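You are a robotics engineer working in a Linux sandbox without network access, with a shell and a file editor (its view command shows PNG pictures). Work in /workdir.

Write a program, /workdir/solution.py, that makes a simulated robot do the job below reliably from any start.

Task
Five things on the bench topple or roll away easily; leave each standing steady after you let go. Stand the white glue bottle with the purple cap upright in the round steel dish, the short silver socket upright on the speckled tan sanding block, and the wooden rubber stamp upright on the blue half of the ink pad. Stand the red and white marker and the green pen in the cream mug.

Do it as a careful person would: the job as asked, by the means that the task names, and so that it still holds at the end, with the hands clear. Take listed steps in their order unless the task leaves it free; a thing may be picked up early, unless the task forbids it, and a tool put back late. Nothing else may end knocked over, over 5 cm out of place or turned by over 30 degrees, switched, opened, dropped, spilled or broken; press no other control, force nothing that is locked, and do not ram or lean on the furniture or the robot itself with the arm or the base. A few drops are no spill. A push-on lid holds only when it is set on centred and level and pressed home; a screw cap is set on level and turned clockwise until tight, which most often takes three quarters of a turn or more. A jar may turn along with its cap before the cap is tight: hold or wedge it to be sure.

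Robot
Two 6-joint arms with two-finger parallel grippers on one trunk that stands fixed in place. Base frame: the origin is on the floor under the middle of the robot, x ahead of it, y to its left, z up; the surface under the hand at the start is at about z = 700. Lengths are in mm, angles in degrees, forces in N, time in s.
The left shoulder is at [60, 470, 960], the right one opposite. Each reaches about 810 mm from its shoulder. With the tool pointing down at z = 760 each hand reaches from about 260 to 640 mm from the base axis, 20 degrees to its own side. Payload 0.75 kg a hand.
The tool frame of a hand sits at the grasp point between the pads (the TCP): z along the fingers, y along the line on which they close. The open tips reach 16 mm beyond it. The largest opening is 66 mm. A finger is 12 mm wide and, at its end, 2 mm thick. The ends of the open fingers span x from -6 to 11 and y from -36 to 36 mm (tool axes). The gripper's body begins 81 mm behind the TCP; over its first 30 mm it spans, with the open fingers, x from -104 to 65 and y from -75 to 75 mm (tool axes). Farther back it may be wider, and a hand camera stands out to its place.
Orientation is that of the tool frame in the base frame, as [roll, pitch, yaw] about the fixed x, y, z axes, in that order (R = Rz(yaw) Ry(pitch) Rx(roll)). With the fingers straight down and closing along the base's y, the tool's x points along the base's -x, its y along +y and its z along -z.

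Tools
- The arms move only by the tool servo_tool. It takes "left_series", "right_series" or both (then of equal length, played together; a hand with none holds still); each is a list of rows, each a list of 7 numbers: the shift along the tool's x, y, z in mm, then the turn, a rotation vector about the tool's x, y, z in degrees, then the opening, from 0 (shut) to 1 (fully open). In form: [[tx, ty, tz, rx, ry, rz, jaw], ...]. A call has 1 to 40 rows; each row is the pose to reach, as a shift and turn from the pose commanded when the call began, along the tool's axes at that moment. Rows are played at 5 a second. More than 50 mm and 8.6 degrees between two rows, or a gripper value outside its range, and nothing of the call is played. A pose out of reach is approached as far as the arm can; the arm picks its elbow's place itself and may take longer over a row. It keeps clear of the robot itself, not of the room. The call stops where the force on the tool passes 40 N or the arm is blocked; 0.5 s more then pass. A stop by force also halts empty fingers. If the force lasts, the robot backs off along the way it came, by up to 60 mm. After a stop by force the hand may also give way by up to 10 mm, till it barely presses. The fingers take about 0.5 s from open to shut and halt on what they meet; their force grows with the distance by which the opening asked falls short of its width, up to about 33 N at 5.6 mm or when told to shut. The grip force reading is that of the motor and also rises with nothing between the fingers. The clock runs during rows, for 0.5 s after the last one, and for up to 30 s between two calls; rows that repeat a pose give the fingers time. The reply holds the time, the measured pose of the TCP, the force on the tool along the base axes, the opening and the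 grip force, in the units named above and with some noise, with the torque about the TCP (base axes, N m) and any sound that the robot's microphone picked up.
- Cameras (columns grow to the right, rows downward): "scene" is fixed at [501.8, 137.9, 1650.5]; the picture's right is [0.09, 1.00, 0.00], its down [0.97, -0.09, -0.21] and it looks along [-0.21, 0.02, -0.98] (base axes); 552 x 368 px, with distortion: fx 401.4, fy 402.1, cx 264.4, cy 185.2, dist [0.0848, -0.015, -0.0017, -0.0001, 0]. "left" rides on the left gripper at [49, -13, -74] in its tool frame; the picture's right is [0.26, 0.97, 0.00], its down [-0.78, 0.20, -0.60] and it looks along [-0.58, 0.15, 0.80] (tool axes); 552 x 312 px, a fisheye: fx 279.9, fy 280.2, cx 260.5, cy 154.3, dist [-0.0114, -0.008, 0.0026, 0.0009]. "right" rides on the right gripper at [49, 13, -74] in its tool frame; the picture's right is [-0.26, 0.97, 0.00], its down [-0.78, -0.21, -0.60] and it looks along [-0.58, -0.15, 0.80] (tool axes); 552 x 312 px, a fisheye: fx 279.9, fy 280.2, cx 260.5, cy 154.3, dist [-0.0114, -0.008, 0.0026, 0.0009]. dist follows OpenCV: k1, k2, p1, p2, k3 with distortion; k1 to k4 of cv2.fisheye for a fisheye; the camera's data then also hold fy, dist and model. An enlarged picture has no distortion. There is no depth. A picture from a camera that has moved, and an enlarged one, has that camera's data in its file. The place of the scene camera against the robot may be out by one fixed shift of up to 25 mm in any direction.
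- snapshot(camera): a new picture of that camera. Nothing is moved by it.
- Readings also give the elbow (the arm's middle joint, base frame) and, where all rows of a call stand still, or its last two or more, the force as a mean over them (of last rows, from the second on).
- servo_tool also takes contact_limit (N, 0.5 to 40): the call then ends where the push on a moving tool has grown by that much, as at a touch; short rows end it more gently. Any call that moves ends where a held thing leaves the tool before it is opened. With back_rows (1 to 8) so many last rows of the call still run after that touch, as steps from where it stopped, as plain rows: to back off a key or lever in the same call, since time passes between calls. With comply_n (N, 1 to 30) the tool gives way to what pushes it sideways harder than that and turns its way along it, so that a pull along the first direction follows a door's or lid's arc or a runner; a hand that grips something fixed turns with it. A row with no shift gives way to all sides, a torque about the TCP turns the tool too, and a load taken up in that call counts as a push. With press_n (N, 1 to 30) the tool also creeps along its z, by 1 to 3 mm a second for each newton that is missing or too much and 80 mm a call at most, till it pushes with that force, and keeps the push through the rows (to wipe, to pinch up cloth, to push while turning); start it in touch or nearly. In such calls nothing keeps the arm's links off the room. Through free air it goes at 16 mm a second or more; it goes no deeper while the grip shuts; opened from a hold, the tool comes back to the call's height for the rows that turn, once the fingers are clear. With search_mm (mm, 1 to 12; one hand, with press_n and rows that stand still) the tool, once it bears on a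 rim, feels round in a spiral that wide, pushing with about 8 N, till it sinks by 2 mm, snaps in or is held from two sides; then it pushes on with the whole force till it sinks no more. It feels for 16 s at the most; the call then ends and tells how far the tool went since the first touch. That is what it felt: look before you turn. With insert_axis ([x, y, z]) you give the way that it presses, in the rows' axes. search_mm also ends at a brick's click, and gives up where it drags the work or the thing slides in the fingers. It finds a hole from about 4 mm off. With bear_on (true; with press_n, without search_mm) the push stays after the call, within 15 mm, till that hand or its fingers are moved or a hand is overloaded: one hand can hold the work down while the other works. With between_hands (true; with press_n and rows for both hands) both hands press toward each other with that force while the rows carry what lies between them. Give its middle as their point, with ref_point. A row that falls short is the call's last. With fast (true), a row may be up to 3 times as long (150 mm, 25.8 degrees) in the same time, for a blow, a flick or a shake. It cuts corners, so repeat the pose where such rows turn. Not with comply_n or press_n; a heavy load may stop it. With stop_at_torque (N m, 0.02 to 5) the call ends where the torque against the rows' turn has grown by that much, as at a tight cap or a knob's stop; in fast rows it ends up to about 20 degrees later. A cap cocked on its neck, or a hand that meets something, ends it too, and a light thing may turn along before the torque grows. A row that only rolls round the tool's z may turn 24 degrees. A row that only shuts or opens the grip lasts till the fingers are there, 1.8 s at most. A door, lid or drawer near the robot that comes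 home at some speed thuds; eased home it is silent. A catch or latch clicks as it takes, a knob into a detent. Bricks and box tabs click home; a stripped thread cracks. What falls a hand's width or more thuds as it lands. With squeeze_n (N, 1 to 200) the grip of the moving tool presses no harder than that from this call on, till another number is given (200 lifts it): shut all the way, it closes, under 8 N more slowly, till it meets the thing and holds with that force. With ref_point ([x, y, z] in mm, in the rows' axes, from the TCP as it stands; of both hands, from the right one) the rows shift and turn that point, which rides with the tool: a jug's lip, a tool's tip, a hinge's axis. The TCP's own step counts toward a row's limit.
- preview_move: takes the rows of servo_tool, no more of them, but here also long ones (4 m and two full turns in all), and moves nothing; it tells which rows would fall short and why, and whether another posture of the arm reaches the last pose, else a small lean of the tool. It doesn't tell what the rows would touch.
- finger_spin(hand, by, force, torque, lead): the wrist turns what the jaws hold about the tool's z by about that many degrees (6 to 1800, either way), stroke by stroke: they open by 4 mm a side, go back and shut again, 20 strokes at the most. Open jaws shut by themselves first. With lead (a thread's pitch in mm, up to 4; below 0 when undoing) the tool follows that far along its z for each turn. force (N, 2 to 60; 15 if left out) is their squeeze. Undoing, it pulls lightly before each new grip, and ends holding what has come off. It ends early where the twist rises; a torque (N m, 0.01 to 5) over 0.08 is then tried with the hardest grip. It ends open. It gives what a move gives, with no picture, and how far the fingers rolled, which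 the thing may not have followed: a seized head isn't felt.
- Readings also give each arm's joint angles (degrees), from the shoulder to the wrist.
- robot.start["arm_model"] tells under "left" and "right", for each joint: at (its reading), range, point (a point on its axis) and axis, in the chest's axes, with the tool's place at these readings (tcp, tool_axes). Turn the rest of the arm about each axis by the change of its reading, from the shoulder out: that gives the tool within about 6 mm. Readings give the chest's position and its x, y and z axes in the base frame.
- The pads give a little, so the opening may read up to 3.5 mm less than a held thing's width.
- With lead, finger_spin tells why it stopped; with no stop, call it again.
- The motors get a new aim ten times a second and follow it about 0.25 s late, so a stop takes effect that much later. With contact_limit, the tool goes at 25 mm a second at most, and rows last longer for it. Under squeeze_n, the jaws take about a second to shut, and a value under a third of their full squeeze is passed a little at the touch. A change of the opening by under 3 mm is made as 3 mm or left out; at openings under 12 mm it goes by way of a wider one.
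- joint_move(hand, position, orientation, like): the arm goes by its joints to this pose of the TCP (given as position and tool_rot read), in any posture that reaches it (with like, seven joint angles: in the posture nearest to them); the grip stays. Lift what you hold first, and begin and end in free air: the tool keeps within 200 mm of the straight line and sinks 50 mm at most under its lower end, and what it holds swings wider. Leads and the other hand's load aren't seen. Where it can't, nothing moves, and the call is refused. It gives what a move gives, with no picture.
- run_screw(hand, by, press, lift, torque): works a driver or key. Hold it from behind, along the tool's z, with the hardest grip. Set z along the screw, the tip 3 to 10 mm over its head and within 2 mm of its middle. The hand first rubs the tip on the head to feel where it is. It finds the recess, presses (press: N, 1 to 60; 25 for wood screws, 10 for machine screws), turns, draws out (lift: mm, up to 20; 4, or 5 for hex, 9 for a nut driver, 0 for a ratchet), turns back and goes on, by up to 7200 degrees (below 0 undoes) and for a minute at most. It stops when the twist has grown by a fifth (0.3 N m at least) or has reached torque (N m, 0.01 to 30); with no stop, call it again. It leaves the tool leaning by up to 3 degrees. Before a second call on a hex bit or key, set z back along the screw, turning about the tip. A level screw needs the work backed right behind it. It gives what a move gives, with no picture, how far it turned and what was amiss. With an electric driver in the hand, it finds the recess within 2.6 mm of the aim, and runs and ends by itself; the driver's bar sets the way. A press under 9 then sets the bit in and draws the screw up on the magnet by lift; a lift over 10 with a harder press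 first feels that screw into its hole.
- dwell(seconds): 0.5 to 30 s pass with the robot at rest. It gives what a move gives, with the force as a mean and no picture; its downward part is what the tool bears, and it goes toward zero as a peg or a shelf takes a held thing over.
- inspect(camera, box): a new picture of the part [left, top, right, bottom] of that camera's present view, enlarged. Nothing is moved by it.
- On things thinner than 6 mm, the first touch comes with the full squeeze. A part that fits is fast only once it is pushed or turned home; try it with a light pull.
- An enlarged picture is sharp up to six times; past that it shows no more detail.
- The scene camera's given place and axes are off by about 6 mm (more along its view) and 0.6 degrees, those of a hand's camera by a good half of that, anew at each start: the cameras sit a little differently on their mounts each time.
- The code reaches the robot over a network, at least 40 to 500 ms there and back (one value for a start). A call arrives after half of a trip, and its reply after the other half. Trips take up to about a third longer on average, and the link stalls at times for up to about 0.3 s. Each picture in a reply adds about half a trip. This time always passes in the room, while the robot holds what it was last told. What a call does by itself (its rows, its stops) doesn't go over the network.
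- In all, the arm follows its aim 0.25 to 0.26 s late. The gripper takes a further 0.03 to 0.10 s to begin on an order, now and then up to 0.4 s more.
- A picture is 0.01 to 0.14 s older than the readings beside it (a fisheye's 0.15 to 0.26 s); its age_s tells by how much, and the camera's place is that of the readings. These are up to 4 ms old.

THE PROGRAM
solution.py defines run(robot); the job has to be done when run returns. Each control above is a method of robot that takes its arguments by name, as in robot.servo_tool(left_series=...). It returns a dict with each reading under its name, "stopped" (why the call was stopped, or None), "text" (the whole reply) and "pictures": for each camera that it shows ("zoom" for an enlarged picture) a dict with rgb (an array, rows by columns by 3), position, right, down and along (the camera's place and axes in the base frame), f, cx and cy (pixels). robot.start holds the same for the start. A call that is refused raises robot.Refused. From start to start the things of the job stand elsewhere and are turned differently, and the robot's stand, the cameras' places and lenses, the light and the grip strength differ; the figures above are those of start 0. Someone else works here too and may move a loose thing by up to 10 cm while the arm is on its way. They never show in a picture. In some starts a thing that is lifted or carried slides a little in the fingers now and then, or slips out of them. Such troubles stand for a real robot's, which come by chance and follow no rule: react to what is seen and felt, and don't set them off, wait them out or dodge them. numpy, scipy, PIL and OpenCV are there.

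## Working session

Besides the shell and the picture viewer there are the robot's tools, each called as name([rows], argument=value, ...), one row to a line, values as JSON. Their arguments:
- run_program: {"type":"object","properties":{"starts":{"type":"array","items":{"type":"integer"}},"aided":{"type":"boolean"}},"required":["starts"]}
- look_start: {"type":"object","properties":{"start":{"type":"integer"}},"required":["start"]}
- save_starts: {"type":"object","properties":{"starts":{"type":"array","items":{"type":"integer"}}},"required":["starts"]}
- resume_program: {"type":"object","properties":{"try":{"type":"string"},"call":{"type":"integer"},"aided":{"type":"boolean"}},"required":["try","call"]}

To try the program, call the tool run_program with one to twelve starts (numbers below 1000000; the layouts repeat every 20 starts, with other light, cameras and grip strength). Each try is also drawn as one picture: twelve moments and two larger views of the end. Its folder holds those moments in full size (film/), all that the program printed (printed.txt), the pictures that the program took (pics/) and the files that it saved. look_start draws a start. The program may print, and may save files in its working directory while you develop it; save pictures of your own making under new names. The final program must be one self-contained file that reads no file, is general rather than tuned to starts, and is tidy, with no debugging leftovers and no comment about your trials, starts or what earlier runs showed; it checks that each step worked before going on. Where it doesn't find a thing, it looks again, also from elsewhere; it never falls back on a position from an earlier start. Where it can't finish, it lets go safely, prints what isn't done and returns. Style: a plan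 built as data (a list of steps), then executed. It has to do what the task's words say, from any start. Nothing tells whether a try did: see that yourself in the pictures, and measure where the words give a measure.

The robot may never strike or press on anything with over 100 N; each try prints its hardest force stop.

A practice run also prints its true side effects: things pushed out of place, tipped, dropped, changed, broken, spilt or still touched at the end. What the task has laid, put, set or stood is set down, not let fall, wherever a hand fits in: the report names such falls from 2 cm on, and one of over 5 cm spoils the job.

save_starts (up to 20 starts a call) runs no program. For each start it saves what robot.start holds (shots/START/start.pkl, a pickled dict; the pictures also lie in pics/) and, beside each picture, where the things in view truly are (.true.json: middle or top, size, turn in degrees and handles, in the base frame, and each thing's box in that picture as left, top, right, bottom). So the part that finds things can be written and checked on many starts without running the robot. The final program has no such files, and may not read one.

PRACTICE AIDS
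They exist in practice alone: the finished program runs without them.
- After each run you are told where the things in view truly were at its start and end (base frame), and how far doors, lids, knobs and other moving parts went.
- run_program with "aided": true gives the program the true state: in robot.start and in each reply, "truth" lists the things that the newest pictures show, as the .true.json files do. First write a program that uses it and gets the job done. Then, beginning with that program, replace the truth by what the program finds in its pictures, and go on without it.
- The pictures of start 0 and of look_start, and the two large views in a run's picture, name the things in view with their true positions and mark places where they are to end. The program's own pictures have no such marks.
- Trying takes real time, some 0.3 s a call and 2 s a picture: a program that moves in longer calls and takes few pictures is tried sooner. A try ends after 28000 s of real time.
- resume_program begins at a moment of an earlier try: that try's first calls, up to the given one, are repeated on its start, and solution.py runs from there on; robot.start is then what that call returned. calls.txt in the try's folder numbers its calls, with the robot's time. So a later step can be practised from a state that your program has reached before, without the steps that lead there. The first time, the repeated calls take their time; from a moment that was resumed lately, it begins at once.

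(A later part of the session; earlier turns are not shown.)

```bash
cd /workdir && cat src/f_bench.py
```

```text
# ------------------------------------------------------------------------------------- bench

PLATFORM = brick((0, 182), (-625, 625), (790, 835), 14.0)
SURE, FAINT = 0.5, 0.25     # the scores of a fit that proves a thing, and that speaks against it
MUG_INSIDE = 36.0


def middle_of(name, pose):
    return carried(pose, np.array([[0, 0, KINDS[name].cloud[:, 2].max() / 2]]))[0]


def on_map(view, image):
    return view.from_above(image, BenchMap.LOW, BenchMap.SIZE, BENCH)


def patches(mask, least):
    """The connected parts of a mask that have more than some area, the largest first."""
    count, labels, stats, _ = cv2.connectedComponentsWithStats(cv2.morphologyEx(mask, cv2.MORPH_OPEN, np.ones((7, 7))))
    areas = stats[:, cv2.CC_STAT_AREA]
    return [np.uint8(labels == k) for k in sorted(range(1, count), key=lambda k: -areas[k]) if areas[k] > least]


class Bench:
    """What is known of the bench: its grain, where the things are, and what else is in the way."""

    def __init__(self, robot, arms):
        self.robot, self.arms = robot, arms
        self.eye = camera_pose(robot.start["pictures"]["scene"])
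        self.map = BenchMap()
        self.poses, self.false_alarms = {}, {}
        self.clutter, self.room = np.zeros((0, 3)), np.zeros(BenchMap.SIZE)
        self.top = self.beyond = None   # masks on the map: the bench top, and what is seen to lie off it
        self.first_view, self.first_poses = None, {}

    def scene_view(self, about=None):
        """An enlarged view from the scene camera of all the bench, or of the part about a point."""
        plain = view_of(self.robot.start["pictures"]["scene"], self.eye)
        size = np.array(plain.rgb.shape[1::-1])
        tile = (size * 0.36).astype(int)
        if about is None:
            corners = grid((0, 0.5, 1), (0, 0.5, 1), [0])[:, :2] * (size - tile)
            corners = [c for c in corners
                       if plain.on_level(c + grid((0, 1), (0, 1), [0])[:, :2] * tile, BENCH)[:, 0].max() > 200]
        else:
            corners = [np.clip(plain.project(about) - tile / 2, 0, size - tile)]
        pictures = [self.robot.inspect(camera="scene", box=np.r_[c, c + tile].astype(int).tolist())["pictures"]["zoom"]
                    for c in corners]
        view = stitched(pictures, self.eye)
        view.paint(view.open, PLATFORM - (20, 0, 0), 0)
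        for arm in self.arms:
            arm.cover(view)
        return view

    def survey(self):
        """With the arms at rest, find every thing anew, and map the bench round them."""
        view = self.scene_view()
        if self.first_view is None:
            self.outline(view)
            for name in KINDS:
                self.locate(view, name)
            self.scale(view)
        self.outline(view)
        for name in KINDS:
            self.locate(view, name)
        if self.first_view is None:
            self.first_view, self.first_poses = view, dict(self.poses)
        self.take_stock(view)

    def bare(self, view, names, margin):
        """The open pixels of a view that some things, each with a margin, don't cover."""
        mask = view.open.copy()
        for name in names:
            for _, points in KINDS[name].parts:
                view.paint(mask, carried(self.poses[name], points), 0, margin)
        return mask

    def outline(self, view):
        """Note how far the bench top reaches."""
        grey = np.uint8(blur(view.shade("cream"), 3.0) < 0.6) & view.open
        view.paint(grey, PLATFORM, 0, 8.0)
        seen = np.uint8(BenchMap.grain(view, grey, BenchMap.LOW, BenchMap.SIZE)[1])
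        plain = sum(patches(seen, 9000) or [np.ones_like(seen)])
        self.top = cv2.fillConvexPoly(np.zeros_like(seen), cv2.convexHull(cv2.findNonZero(plain)), 1)
        self.beyond = on_map(view, cv2.erode(view.open, np.ones((41, 41)))) > cv2.dilate(self.top, np.ones((61, 61)))

    def scale(self, view):
        """Raise or lower the scene camera till the dish and the ink pad come out at their sizes."""
        def moved(pose, lift):
            return shift(*(pose[:2, 3] - self.eye[:2, 3]) * lift / (self.eye[2, 3] - BENCH)) @ pose

        lifts, scores = np.arange(-42.0, 43, 6), []
        for lift in lifts:
            view.pose = shift(z=lift) @ self.eye
            scores.append(sum(refit(view, view.open, KINDS[name], moved(self.poses[name], lift)).score
                              for name in ("dish", "pad") if name in self.poses))
        lift = np.average(lifts, weights=np.exp((np.array(scores) - np.max(scores)) / 0.03))
        self.poses = {name: moved(pose, lift) for name, pose in self.poses.items()}
        self.eye = view.pose = shift(z=lift) @ self.eye

    def take_stock(self, view):
        """Note the free room on the bench top, and take whatever else is on it for an obstacle."""
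        free = self.top & sum(patches(self.map.add(view, self.bare(view, self.poses, 6.0)), 1500))
        bare = self.bare(view, self.poses, 22.0)    # clear of the things' shadows too
        self.room = cv2.distanceTransform(free, cv2.DIST_L2, 5)
        stuff = self.top & on_map(view, bare) & (1 - cv2.dilate(free, np.ones((11, 11))))
        thick = cv2.distanceTransform(stuff, cv2.DIST_L2, 5)[::6, ::6]
        spots = np.argwhere(thick > 3)
        clutter = [np.c_[BenchMap.LOW + 6 * spots, BENCH + np.minimum(4 * thick[tuple(spots.T)], 35)]]
        white = np.uint8(on_map(view, view.shade("white") * bare) > 0.4) & self.top & (1 - free)
        for patch in patches(cv2.morphologyEx(white, cv2.MORPH_CLOSE, np.ones((15, 15))), 1200):    # a tall bottle
            nearest = min(BenchMap.LOW + np.argwhere(patch)[::5] - self.eye[:2, 3], key=np.linalg.norm)
            foot = self.eye[:2, 3] + nearest * (1 + 35 / max(np.linalg.norm(nearest), 1))
            if np.linalg.norm(foot - self.poses.get("pad", DOWN)[:2, 3]) > 140:     # and not a glare on the pad's lid
                clutter.append(lathed((52, 0), (52, 275), (1, 275)) + (*foot, BENCH))
        self.clutter = np.vstack(clutter)

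    def usable(self, view, name):
        """The pixels of a view where neither the robot nor another thing may hide this thing."""
        mask = self.bare(view, self.poses.keys() - {name, "dish", "pad", dict(PLAN).get(name)}, 1.5)
        if dict(PLAN).get(name) == "mug" and "mug" in self.poses:
            wall = np.zeros_like(mask)
            view.paint(wall, carried(self.poses["mug"], KINDS["mug"].parts[0][1]), 1)
            view.paint(wall, carried(self.poses["mug"], circle(MUG_INSIDE, 95, 24)), 0)
            mask &= 1 - wall
        return mask

    def seated(self, view, name, pose):
        """A pose seen as if on the bench, raised along the line of sight onto what lies under it."""
        kind = KINDS[name]
        key = carried(pose, kind.parts[0][1]).mean(0)
        for support in ("dish", "block", "pad") if kind.grips else ():
            if support in self.poses:
                raised = shift(*view.on_level(view.project(key), key[2] + KINDS[support].seat) - key) @ pose
                outline = cv2.convexHull(np.float32(carried(self.poses[support], KINDS[support].cloud)[:, :2]))
                if cv2.pointPolygonTest(outline, middle_of(name, raised)[:2], False) > 0:
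                    return raised
        return pose

    def credit(self, view, usable, name, fit):
        """How far a fit is to be trusted: less if it is partly hidden, and not at all if it lies off the
        bench, or on something that was there while the thing was elsewhere."""
        middle = middle_of(name, fit.pose)
        if self.beyond[tuple(np.clip(middle[:2] - BenchMap.LOW, 0, BenchMap.SIZE - 1).astype(int))]:
            return 0.0
        if (name in self.first_poses and np.linalg.norm(middle - middle_of(name, self.first_poses[name])) > 45
                and refit(self.first_view, self.first_view.open, KINDS[name], fit.pose).score > 0.75 * fit.score):
            return 0.0
        if name != "socket":
            return min(1, 0.55 + fit.shown / 2)
        corner = view.on_level(view.project(middle), BENCH)[:2] - 40   # many round edges are like it, but it stands free
        plain = BenchMap.grain(view, usable, corner, (81, 81))[1][tuple(np.int32(circle(26, 0, 40) + 40).T[:2])]
        return fit.shown * (0.8 if fit.pose[2, 3] > BENCH + 20 else 0.45 + 0.35 * plain.mean())

    def spot(self, view, usable, name):
        """The best fit of a thing anywhere in a view: on the bench, on another thing or in the mug."""
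        kind = KINDS[name]
        fits = [refit(view, usable, kind, self.seated(view, name, fit.pose)) for fit in search(view, usable, kind)]
        fits = [Sighting(fit.pose, fit.score * self.credit(view, usable, name, fit), fit.shown)
                for fit in fits if fit.score > FAINT]
        if not kind.stands and "mug" in self.poses:
            fit = best_of(best_near(view, usable, kind, pose, 1.2) for pose in leanings(name, self.poses["mug"]))
            fits.append(Sighting(fit.pose, 1.7 * fit.score, fit.shown))     # the mug shades and crowds it
        return best_of(fits)

    def locate(self, view, name):
        """Renew a thing's pose from a view. One that isn't where it was, and isn't found, is forgotten."""
        usable, near = self.usable(view, name), NOTHING
        if name in self.poses:
            near = refit(view, usable, KINDS[name], self.poses[name])
            if near.score > 0.62 and np.linalg.norm(twist(self.poses[name], near.pose)[:3]) < 8:
                self.poses[name] = near.pose
                return
        far = self.spot(view, usable, name)
        if far.score > max(near.score + 0.03, 0.45):
            self.poses[name] = far.pose
        elif near.score > FAINT + 0.1:
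            self.poses[name] = near.pose
        elif near.shown > 0.4 and not self.is_done(name, "mug"):    # seen end on, a pen shows next to nothing
            self.poses.pop(name, None)

    def verdict(self, view, name):
        """Whether a view shows a thing where it is believed to be; None if it can't tell."""
        kind, pose = KINDS[name], self.poses[name]
        points = carried(pose, kind.parts[0][1])
        slant = (view.pose[2, 3] - points[:, 2].mean()) / np.linalg.norm(points.mean(0) - view.pose[:3, 3])
        if view.depth(points).min() < 30 or slant < (0.45 if kind.rings else 0.15):
            return None
        fit = refit(view, self.usable(view, name), kind, pose)
        if fit.shown < (0.35 if kind.grips else 0.09):
            return None
        score = fit.score / min(1, 2 * fit.shown)
        away = np.linalg.norm(middle_of(name, fit.pose) - middle_of(name, pose))
        if name == "socket" and score < SURE and view.depth(points).mean() < 135:
            return None     # in the hand's shadow it takes on the grey of the bench
        if score < FAINT or (score > SURE and away > (9 if fit.shown > 0.7 else 12)):
            return False
        if fit.shown > 0.8 and score > 0.65 and view.depth(points).mean() < 300:
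            self.poses[name] = fit.pose
        return True if score > SURE and (fit.shown > 0.35 or away < 5) else None

    def trace(self, view, name, least):
        """Take a thing to be where a view shows it best, if that is close by; give how far it has moved."""
        fit = self.spot(view, self.usable(view, name), name)
        away = np.linalg.norm(middle_of(name, fit.pose) - middle_of(name, self.poses[name]))
        if fit.score < least or away > 140:
            return None
        self.poses[name] = fit.pose
        return away

    def glance(self, arm, name):
        """Look from a hand, and from above if need be; tell whether a thing is still in its place."""
        view = arm.look(self.map)
        here = view and self.verdict(view, name)
        if here:
            return True
        middle = middle_of(name, self.poses[name])
        above = self.scene_view(middle)
        from_above = self.verdict(above, name)
        if from_above or np.linalg.norm(self.false_alarms.get(name, 0) - middle) < 5:
            return True
        gone = here is False or from_above is False
        for each in filter(None, (above, view)):
            away = self.trace(each, name, SURE if gone else 0.65)
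            if away is not None:
                return away < 9
        if gone:
            self.false_alarms[name] = middle
            del self.poses[name]
        return not gone

    def review(self, point, but):
        """Look from above at the other things about a point; tell whether none is seen to have moved."""
        view = self.scene_view(point)
        doubtful = [name for name in self.poses
                    if name != but and not self.is_done(name, "mug") and self.verdict(view, name) is False]
        return max([self.trace(view, name, SURE) or 0 for name in doubtful], default=0) < 12

    def obstacles(self, arm, without=()):
        """A tree of points on all that an arm has to keep off, but for some things."""
        parked = brick((0, 125), np.array([150, 420]) * -arm.sign, (1055, 1300), 25.0)
        clouds = [carried(pose, KINDS[name].cloud) for name, pose in self.poses.items() if name not in without]
        robot = carried(arm.base(arm.error), np.vstack([PLATFORM, parked]))
        return cKDTree(np.vstack(clouds + [robot, self.clutter]))

    def is_done(self, name, where):
        """Whether a thing was last seen standing wholly on its place."""
        if name not in self.poses or where not in self.poses:
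            return False
        pose = np.linalg.inv(self.poses[where]) @ self.poses[name]
        if where == "mug":
            return abs(pose[2, 2]) > 0.5 and np.linalg.norm(middle_of(name, pose)[:2]) < MUG_INSIDE
        cloud = KINDS[name].cloud
        foot = np.abs(carried(pose, cloud[cloud[:, 2] < 1])[:, :2])
        inside = {"dish": np.hypot(*foot.T) < 62, "block": foot < (55, 31), "pad": foot < (50, 31)}[where].all()
        return inside and pose[2, 2] > 0.99 and abs(pose[2, 3] - KINDS[where].seat) < 7


def leanings(name, mug):
    """Poses of a pen that stands in the mug, on one end or the other, and leans on its rim."""
    radius, length = KINDS[name].width / 2, KINDS[name].cloud[:, 2].max()
    reach = MUG_INSIDE - radius - 1
    for foot in (-1, 0), (-0.6, 0.8), (-0.6, -0.8), (-0.35, 0):
        x, y = reach * np.array(foot)
        lean = np.degrees([np.arctan2(-y, reach - x), np.arctan2(np.hypot(reach - x, y), 85)])
        pose = shift(x, y, KINDS["mug"].seat + radius / 2) @ turn(z=lean[0]) @ turn(y=lean[1])
        for angle in range(0, 360, 15):
            for end in np.eye(4), shift(z=length) @ turn(x=180):
                yield shift(*mug[:3, 3]) @ turn(z=angle) @ pose @ end
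```

```bash
cd /workdir && cat src/d_kin.py src/e_arm.py
```

```text
# -------------------------------------------------------------------------------- kinematics

UPPER_ARM, FOREARM, HAND_LENGTH, ELBOW_OFFSET = 305.9, 300.0, 199.8, 11.23
JOINT_LOW = np.array([-150.0, -95.0, 46.0, -160.0, 12.0, -163.0])
JOINT_HIGH = np.array([150.0, 64.0, 160.0, 160.0, 118.0, 163.0])


def about(axis, angle):
    """Rotation matrices about the y (1) or the z (2) axis."""
    c, s = np.cos(np.radians(angle)), np.sin(np.radians(angle))
    R = np.zeros(np.shape(angle) + (3, 3))
    i, j = (2, 0) if axis == 1 else (0, 1)
    R[..., axis, axis], R[..., i, i], R[..., j, j], R[..., j, i], R[..., i, j] = 1, c, c, s, -s
    return R


def forward(shoulder, q):
    """The tool's pose, and a point on each joint's axis and its direction, at joint angles q."""
    heading = about(2, q[..., 0])
    fore = heading @ about(1, q[..., 1] + q[..., 2])
    rolled = fore @ about(2, q[..., 3])
    R = rolled @ about(1, q[..., 4]) @ about(2, q[..., 5])
    elbow = shoulder + UPPER_ARM * (heading @ about(1, q[..., 1] + ELBOW_OFFSET))[..., 2]
    wrist = elbow + FOREARM * fore[..., 2]
    T = np.zeros(q.shape[:-1] + (4, 4))
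    T[..., :3, :3], T[..., :3, 3], T[..., 3, 3] = R, wrist + HAND_LENGTH * R[..., 2], 1
    base = np.broadcast_to(shoulder, elbow.shape)
    points = np.stack([base, base, elbow, wrist, wrist, wrist], -2)
    axes = np.stack([heading[..., 2], heading[..., 1], heading[..., 1],
                     fore[..., 2], rolled[..., 1], R[..., 2]], -2)
    return T, points, axes


def inverse(shoulder, T):
    """Joint angles for tool poses, elbow up and wrist bent down; out of reach, the arm is straight."""
    d = T[..., :3, 3] - HAND_LENGTH * T[..., :3, 2] - shoulder
    far = np.minimum(np.linalg.norm(d, axis=-1), UPPER_ARM + FOREARM)
    pitch = np.arctan2(np.hypot(d[..., 0], d[..., 1]), d[..., 2])

    def corner(a, b):
        return np.arccos(np.clip((a * a + far * far - b * b) / (2 * a * far), -1, 1))

    heading = np.degrees(np.arctan2(d[..., 1], d[..., 0]))
    upper = np.degrees(pitch - corner(UPPER_ARM, FOREARM)) - ELBOW_OFFSET
    fore = np.degrees(pitch + corner(FOREARM, UPPER_ARM))
    M = np.swapaxes(about(2, heading) @ about(1, fore), -1, -2) @ T[..., :3, :3]
    wrist = np.degrees([np.arctan2(M[..., 1, 2], M[..., 0, 2]), np.arccos(np.clip(M[..., 2, 2], -1, 1)),
                        np.arctan2(M[..., 2, 1], -M[..., 2, 0])])
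    return np.stack([heading, upper, fore - upper, *wrist], -1)


def joint_room(q):
    """How far the joint nearest to a limit is from it."""
    return np.minimum(q - JOINT_LOW, JOINT_HIGH - q).min(-1)


def gravity(shoulder, q, load):
    """Roughly the torque (N m) that the arm's weight and a load (kg) put on each joint."""
    T, points, axes = forward(shoulder, q)
    tcp = T[..., :3, 3]
    torque = np.zeros(q.shape)
    for place, mass, joints in ((points[..., 2, :], 0.9, 2), (points[..., 3, :], 0.7, 3),
                                (tcp - 120 * T[..., :3, 2], 0.7, 6), (tcp, load, 6)):
        moment = np.cross(place[..., None, :] - points, -UP) * mass * 9.81e-3
        torque[..., :joints] += (moment * axes).sum(-1)[..., :joints]
    return torque


# --------------------------------------------------------------------------------------- arm

FULL_GAP = 66.0
FULL_SQUEEZE, LIGHT_SQUEEZE = 200, 10
DOWN = turn(y=180)
FINGERTIP = np.array([4.0, 0.0, 16.0])
# joint angle minus its command: a sag and a friction, each a constant plus a share of the torque
SAG = np.array([[0, 0.085, -0.355, 0, 0, 0], [0, 0.157, 0.196, 0.3, 0.3, 0]])
FRICTION = np.array([[0.16, 0.486, 0.2, 0.2, 0.27, 0.19], [0, 0.087, 0.07, 0, 0, 0]])
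SOFTNESS = np.array([0.25, 0.36, 0.21])    # of the first three joints, in degrees per N m
STRETCHED = 68.0    # below this elbow angle, shoulder and elbow friction together read as nearly 40 N
TOUCH = 3.8         # a torque (N m) against the shoulder that is more than its friction
LEAST_STEP = np.array([0.04, 0.04, 0.05, 0.15, 0.15, 0.3])
# what sets the true hand off from its reading: the map's shift and turn, joint offsets, joint flex
ERROR_SIZE = np.array([15, 15, 6, 0.6, 0.6, 0.6, 0.8, 0.8, 0.8, 2.5, 2.5, 2.5, 0, 0.12, 0.15, 0.5, 0.5, 0])


def finger(gap, side):
    """The corners of a finger in the tool frame."""
    rows = ((16, (-0.8, 8.9), (0, 2.3)), (-14, (-11.4, 14.75), (2.9, 15.7)), (-55, (-26, 28), (6, 27)))
    return np.array([(x, side * (gap / 2 + y), z) for z, xs, ys in rows for x in xs for y in ys])


def hand_balls(gap):
    """Balls (x, y, z, radius) that fill the hand, the fingers first."""
    fingers = [(x, side * (gap / 2 + y), z, radius) for side in (-1, 1) for x, y, z, radius in (
        (4, 2, 11, 5.5), (3, 4, 2, 8), (2, 8, -11, 12), (1, 12, -27, 16), (-10, 15, -48, 17), (12, 15, -48, 17))]
    body = [(0, y, -90, 24) for y in (-54, -27, 0, 27, 54)]
    body += [(0, side * (gap / 2 + 10), -68, 23) for side in (-1, 1)]
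    body += [(-9, 0, -118, 38), (-50, 0, -127, 20), (-87, -8, -118, 32), (-87, 8, -118, 32), (48, 0, -88, 23),
             (0, 0, -160, 36), (0, 0, -200, 45)]
    return np.array(fingers + body, float)


class Arm:
    """One arm: where its hand truly is, and how to bring it to a pose in spite of its soft joints."""

    def __init__(self, robot, side):
        self.robot, self.side = robot, side
        self.sign = 1 if side == "left" else -1
        self.shoulder = np.array([60.0, 470.0 * self.sign, 960.0])
        self.rest = shift(45, 280 * self.sign, 1080) @ turn(z=-95 * self.sign) @ DOWN
        self.error, self.doubt = np.zeros(18), np.diag(ERROR_SIZE ** 2)
        self.heading, self.trim = np.zeros(6), np.zeros((3, 6))
        self.held, self.hold, self.may_swing = None, None, False
        self.opening, self.squeeze = FULL_GAP, FULL_SQUEEZE
        self.note(robot.start)
        self.commanded = self.reading
        self.mount = np.linalg.inv(self.reading) @ camera_pose(robot.start["pictures"][side])
        self.lens, self.finger_views, self.last_seen = self.mount, [], None

    def note(self, reply):
        self.reading = shift(*reply[f"{self.side}_position"])
        self.reading[:3, :3] = Rotation.from_euler("xyz", reply[f"{self.side}_tool_rot"], degrees=True).as_matrix()
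        self.gap = reply[f"{self.side}_finger_gap"]
        self.force = reply.get(f"{self.side}_mean force", reply[f"{self.side}_ft_force"])

    @property
    def joints(self):
        return inverse(self.shoulder, self.reading)

    @property
    def pose(self):
        return self.true_pose(self.joints, self.error)

    def torque(self, q):
        return gravity(self.shoulder, q, KINDS[self.held].load if self.held else 0.0)

    @staticmethod
    def base(error):
        """The robot's base frame in the frame of the map."""
        pivot = shift(400, 0, BENCH)
        return nudged(pivot, error[:6]) @ np.linalg.inv(pivot)

    def true_pose(self, q, error):
        return self.base(error) @ forward(self.shoulder, q + error[6:12] + error[12:] * self.torque(q))[0]

    def joints_for(self, T):
        q = inverse(self.shoulder, np.linalg.inv(self.base(self.error)) @ T) - self.error[6:12]
        return q - self.error[12:] * self.torque(q)

    def balls(self, q, gap):
        """Centres and radii of balls that fill the hand and the forearm at these joint angles."""
        hand = hand_balls(gap)
        points = carried(self.base(self.error), forward(self.shoulder, q)[1])
        share = np.linspace(0, 0.8, 5)[:, None]
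        forearm = points[..., 2:3, :] * (1 - share) + points[..., 3:4, :] * share
        centres = np.concatenate([carried(self.true_pose(q, self.error), hand[:, :3]), forearm], -2)
        return centres, np.r_[hand[:, 3], np.full(5, 45.0)]

    def cover(self, view):
        """Close the pixels of the scene camera's view that this arm and its load may hide."""
        centres, radii = self.balls(self.joints, self.gap)
        margin = 30.0 if self.last_seen is None else 8.0
        for pixel, size in zip(view.project(centres), (radii + margin) * view.f / view.depth(centres)):
            cv2.circle(view.open, pixel.round().astype(int), int(size), 0, -1)
        view.paint(view.open, np.vstack([self.shoulder, centres[-5:]]), 0, 55 + margin)
        self.cover_load(view, self.pose)

    def cover_load(self, view, tool):
        if self.held:
            for _, points in KINDS[self.held].parts:
                view.paint(view.open, carried(tool @ self.hold, points), 0, 5.0)

    # ---- seeing

    def look(self, bench_map):
        """The view of the hand's camera, put in its true place by the bench's grain; None if that fails."""
        picture = self.robot.inspect(camera=self.side, box=[80, 0, 440, 240])["pictures"]["zoom"]
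        self.reading = camera_pose(picture) @ np.linalg.inv(self.mount)
        if not self.held and len(self.finger_views) < 3:
            self.finger_views.append((picture, self.gap))
            self.place_lens()
        q, tool = self.joints, self.pose
        if self.last_seen is not None:
            travel = np.abs(q - self.last_seen).sum()
            self.doubt += np.diag(np.r_[[0.4] * 3, [0] * 3, [0.02] * 3, [0.05] * 3, [0] * 6] ** 2 * (0.5 + travel / 8))
        view = view_of(picture, tool @ self.lens)
        for side in (-1, 1):
            view.paint(view.open, carried(tool, finger(self.gap, side)), 0, 2.0)
        if self.held and not KINDS[self.held].rings:
            self.watch_load(view, tool)
        self.cover_load(view, tool)
        guess = view.pose
        for reach in (70,) if self.last_seen is None else (25, 60):
            noise = bench_map.register(view, view.open, reach)
            if noise is not None and self.believe(q, guess, view.pose, noise):
                view.pose = self.pose @ self.lens
                return view
            view.pose = guess
        return None

    def watch_load(self, view, tool):
        """Follow the held thing if it has slid down or, taken lying, has swung between the fingers."""
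        kind, pose = KINDS[self.held], tool @ self.hold
        hinge = tool @ shift(*FINGERTIP - 5 * UP) @ turn(x=90)
        fit = best_near(view, view.open, kind, pose, 1.0, hinge=hinge)
        if self.may_swing:
            other = best_near(view, view.open, kind, pose, 2.0, range(-84, 85, 6), hinge)
        else:
            other = best_of(best_near(view, view.open, kind, shift(z=-drop) @ pose, 0.6, hinge=hinge)
                            for drop in range(4, 24, 3))
        if other.score > max(fit.score + (0.18 if self.may_swing else 0.06), 0.55):
            self.hold = np.linalg.inv(tool) @ other.pose

    def believe(self, q, guess, seen, noise):
        """Take in where the camera was seen to be, unless that is too far from the guess."""
        slope = np.array([twist(guess, self.true_pose(q, self.error + step) @ self.lens)
                          for step in 0.01 * np.eye(18)]).T / 0.01
        surprise = twist(guess, seen)
        spread = slope @ self.doubt @ slope.T + noise + np.diag([0.3] * 3 + [0.05] * 3) ** 2
        if surprise @ np.linalg.solve(spread, surprise) > 150:
            return False
        gain = self.doubt @ slope.T @ np.linalg.inv(spread)
        self.error = self.error + gain @ surprise
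        self.doubt = self.doubt - gain @ slope @ self.doubt
        self.last_seen = q
        return True

    def place_lens(self):
        """Find how the camera sits on its mount from the outlines of the dark fingertips."""
        outlines = []
        for picture, gap in self.finger_views:
            points, outward = [], []
            for side in (-1, 1):
                corners = finger(gap, side)
                for a, b, count in ((7, 3, 8), (2, 0, 5), (0, 4, 8)):
                    points.append(np.linspace(corners[a], corners[b], count + 2)[1:-1])
                    x, y = np.diff(view_of(picture, self.mount).project(corners[[a, b]]), axis=0)[0]
                    outward += [side * np.array([-y, x]) / np.hypot(x, y)] * count
            level = blur(np.log(picture["rgb"].max(2) + np.float32(30)), 0.8)
            outlines.append((view_of(picture, self.mount), level, np.vstack(points), np.array(outward)))
        best = np.zeros(3)
        for step, count, across in ((1.0, 10, 4.0), (0.4, 4, 2.5), (0.15, 4, 1.5)):
            shifts = best + grid(*[step * np.arange(-count, count + 1)] * 3)
            score = -1e-4 * (shifts ** 2).sum(1)
            for view, level, points, outward in outlines:
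                pixels = view.project(points - shifts[:, None])
                outside, inside = (cv2.remap(level, np.float32(pixels + way * across * outward), None,
                                             cv2.INTER_LINEAR) for way in (1, -1))
                score += np.tanh((outside - inside) / 0.5).mean(1)
            best = shifts[score.argmax()]
        self.lens = shift(*best) @ self.mount

    # ---- moving

    def command_for(self, q, heading):
        """The pose to command so that the joints, each going its way or slack, stop at q."""
        torque = self.torque(q)
        lag = (SAG[0] + SAG[1] * torque - heading * (FRICTION[0] + FRICTION[1] * np.abs(torque))
               + self.trim[heading.astype(int), range(6)])
        return forward(self.shoulder, q - lag)[0]

    def felt(self):
        """The torques (N m) from outside on the first three joints, friction included, as the force reads."""
        _, points, axes = forward(self.shoulder, self.joints)
        return np.cross(axes[:3], points[3] - points[:3]) @ self.force / 1000

    def command_after_stop(self):
        """The pose that the motors pull toward, told by the force that they read."""
        q = self.joints
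        give = np.r_[SOFTNESS * self.felt() - (0, 0.25, 0.1), 0, 0, 0]
        return forward(self.shoulder, q - SAG[0] - SAG[1] * gravity(self.shoulder, q, 0.0) - give)[0]

    def play(self, commands, openings):
        """Send tool poses and finger gaps as rows; a stop or a lost load is a setback."""
        for first in range(0, len(commands), 40):
            moves = np.linalg.inv(self.commanded) @ np.array(commands[first:first + 40])
            rows = np.c_[moves[:, :3, 3], Rotation.from_matrix(moves[:, :3, :3]).as_rotvec(degrees=True),
                         np.clip(openings[first:first + 40], 0, FULL_GAP) / FULL_GAP]
            reply = self.robot.servo_tool(**{f"{self.side}_series": rows.tolist()}, squeeze_n=self.squeeze)
            self.note(reply)
            trouble = reply["stopped"] or next((key for key in reply if "out of reach" in key), None)
            self.commanded = self.command_after_stop() if trouble else self.commanded @ moves[-1]
            if self.held and self.gap < 0.5 * KINDS[self.held].width:
                trouble, self.held = f"the {self.held} slipped out of the fingers", None
            if trouble and (self.held or "left the tool" not in trouble):
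                raise Setback(trouble.split(";")[0])

    def stairs(self, start, end):
        """Commands that move shoulder and elbow by turns, the lifting one first, with the other slack."""
        first, second = (1, 2) if self.heading[1] < 0 else (2, 1)
        stops = np.linspace(start, end, int(abs(end[1] - start[1]) / 1.2) + 2)
        for before, after in zip(stops, stops[1:]):
            for q, slack in ((np.where(np.arange(6) == second, before, after), second), (after, first)):
                yield from [self.command_for(q, self.heading * (np.arange(6) != slack))] * 2

    def follow(self, path, pace, free=True):
        """Go along joint angles, by at most pace mm a row. A move through free air teaches the friction."""
        q = self.joints
        path = np.vstack([q, path])
        steps = np.maximum(np.linalg.norm(np.diff(forward(self.shoulder, path)[0][:, :3, 3], axis=0), axis=1),
                           np.abs(np.diff(path, axis=0)).sum(1) * 3.5)
        gone = np.r_[0, np.cumsum(steps)]
        phase = np.linspace(0, 1, int(1.6 * gone[-1] / pace) + 3)[1:]
        marks = gone[-1] * (phase - 0.6 * np.sin(2 * np.pi * phase) / (2 * np.pi))
        commands = [self.commanded]
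        for aim in np.array([np.interp(marks, gone, angles) for angles in path.T]).T:
            moves = np.abs(aim - q) > LEAST_STEP
            self.heading = np.where(moves, np.sign(aim - q), self.heading)
            by_turns = aim[2] < STRETCHED and self.heading[1] * self.heading[2] < 0
            for command in self.stairs(q, aim) if by_turns else [self.command_for(aim, self.heading)]:
                commands += list(line(commands[-1], command, 45.0, 8.0)[1:])
            q = np.where(moves, aim, q)
        commands = commands[1:] + commands[-1:] * 2
        self.play(commands, [self.opening] * len(commands))
        if free:
            miss = np.clip(self.joints - path[-1], -0.6, 0.6)
            self.trim += 0.35 * miss
            self.trim[self.heading.astype(int), range(6)] += 0.45 * miss
            self.trim = self.trim.clip(-1.2, 1.2)

    def glide(self, T, pace=12.0, free=True):
        """Go straight to a pose."""
        path = self.joints_for(line(self.pose, T))
        if joint_room(path).min() < -5:
            raise Setback("a pose is out of the arm's reach")
        self.follow(path[1:], pace, free)

    def settle(self, T, tolerance):
        """Go straight to a pose, and make good what the joints' friction leaves over."""
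        for _ in range(4):
            self.glide(T)
            miss = np.linalg.norm(twist(self.pose, T)[:3])
            if miss > 12:
                raise Setback("something is in the hand's way")
            if miss < tolerance:
                return

    def touch_down(self, T, depth):
        """Lower the hand by the shoulder, in small steps, till it stalls on a surface, and ease off.
        Give its height over a pose, or None if it met nothing down to some depth under that."""
        start, q = self.pose, self.joints
        _, points, axes = forward(self.shoulder, q)
        way = np.cross(axes[1], points[3] - points[1])
        weight = (self.torque(q) - gravity(self.shoulder, q, 0.0))[1]
        heights, met = [start[2, 3] - T[2, 3]] * 2, False
        for drop in np.arange(3, heights[0] + depth + 20, 3):
            aim = self.joints_for(shift(*-drop * way / way[2]) @ start)
            aim[2] = q[2]
            self.heading = np.sign(aim - q) * (np.abs(aim - q) > LEAST_STEP)
            self.play([self.command_for(aim, self.heading)] * 3, [self.opening] * 3)
            heights.append(self.pose[2, 3] - T[2, 3])
            met = heights[-3] - heights[-1] < 3.5 and weight - self.felt()[1] > TOUCH
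            if met or heights[-1] < -depth:
                break
        self.heading = np.zeros(6)
        self.play([self.command_for(self.joints, self.heading)] * 2, [self.opening] * 2)
        return heights[-1] if met else None

    def set_fingers(self, opening, pace):
        """Bring the fingers to a gap, by pace mm a row; at 0 they squeeze what they meet."""
        openings = list(spaced(self.gap, opening, pace)[1:]) + [opening] * 3
        self.opening = opening
        self.play([self.commanded] * len(openings), openings)

    def go_to_rest(self):
        """Go to the resting pose by the robot's own joint move, which also renews the commanded pose."""
        angles = Rotation.from_matrix(self.rest[:3, :3]).as_euler("xyz", degrees=True)
        self.note(self.robot.joint_move(hand=self.side, position=self.rest[:3, 3].tolist(),
                                        orientation=angles.tolist()))
        self.commanded, self.heading, self.trim = self.rest, np.zeros(6), self.trim.clip(-0.2, 0.2)
```

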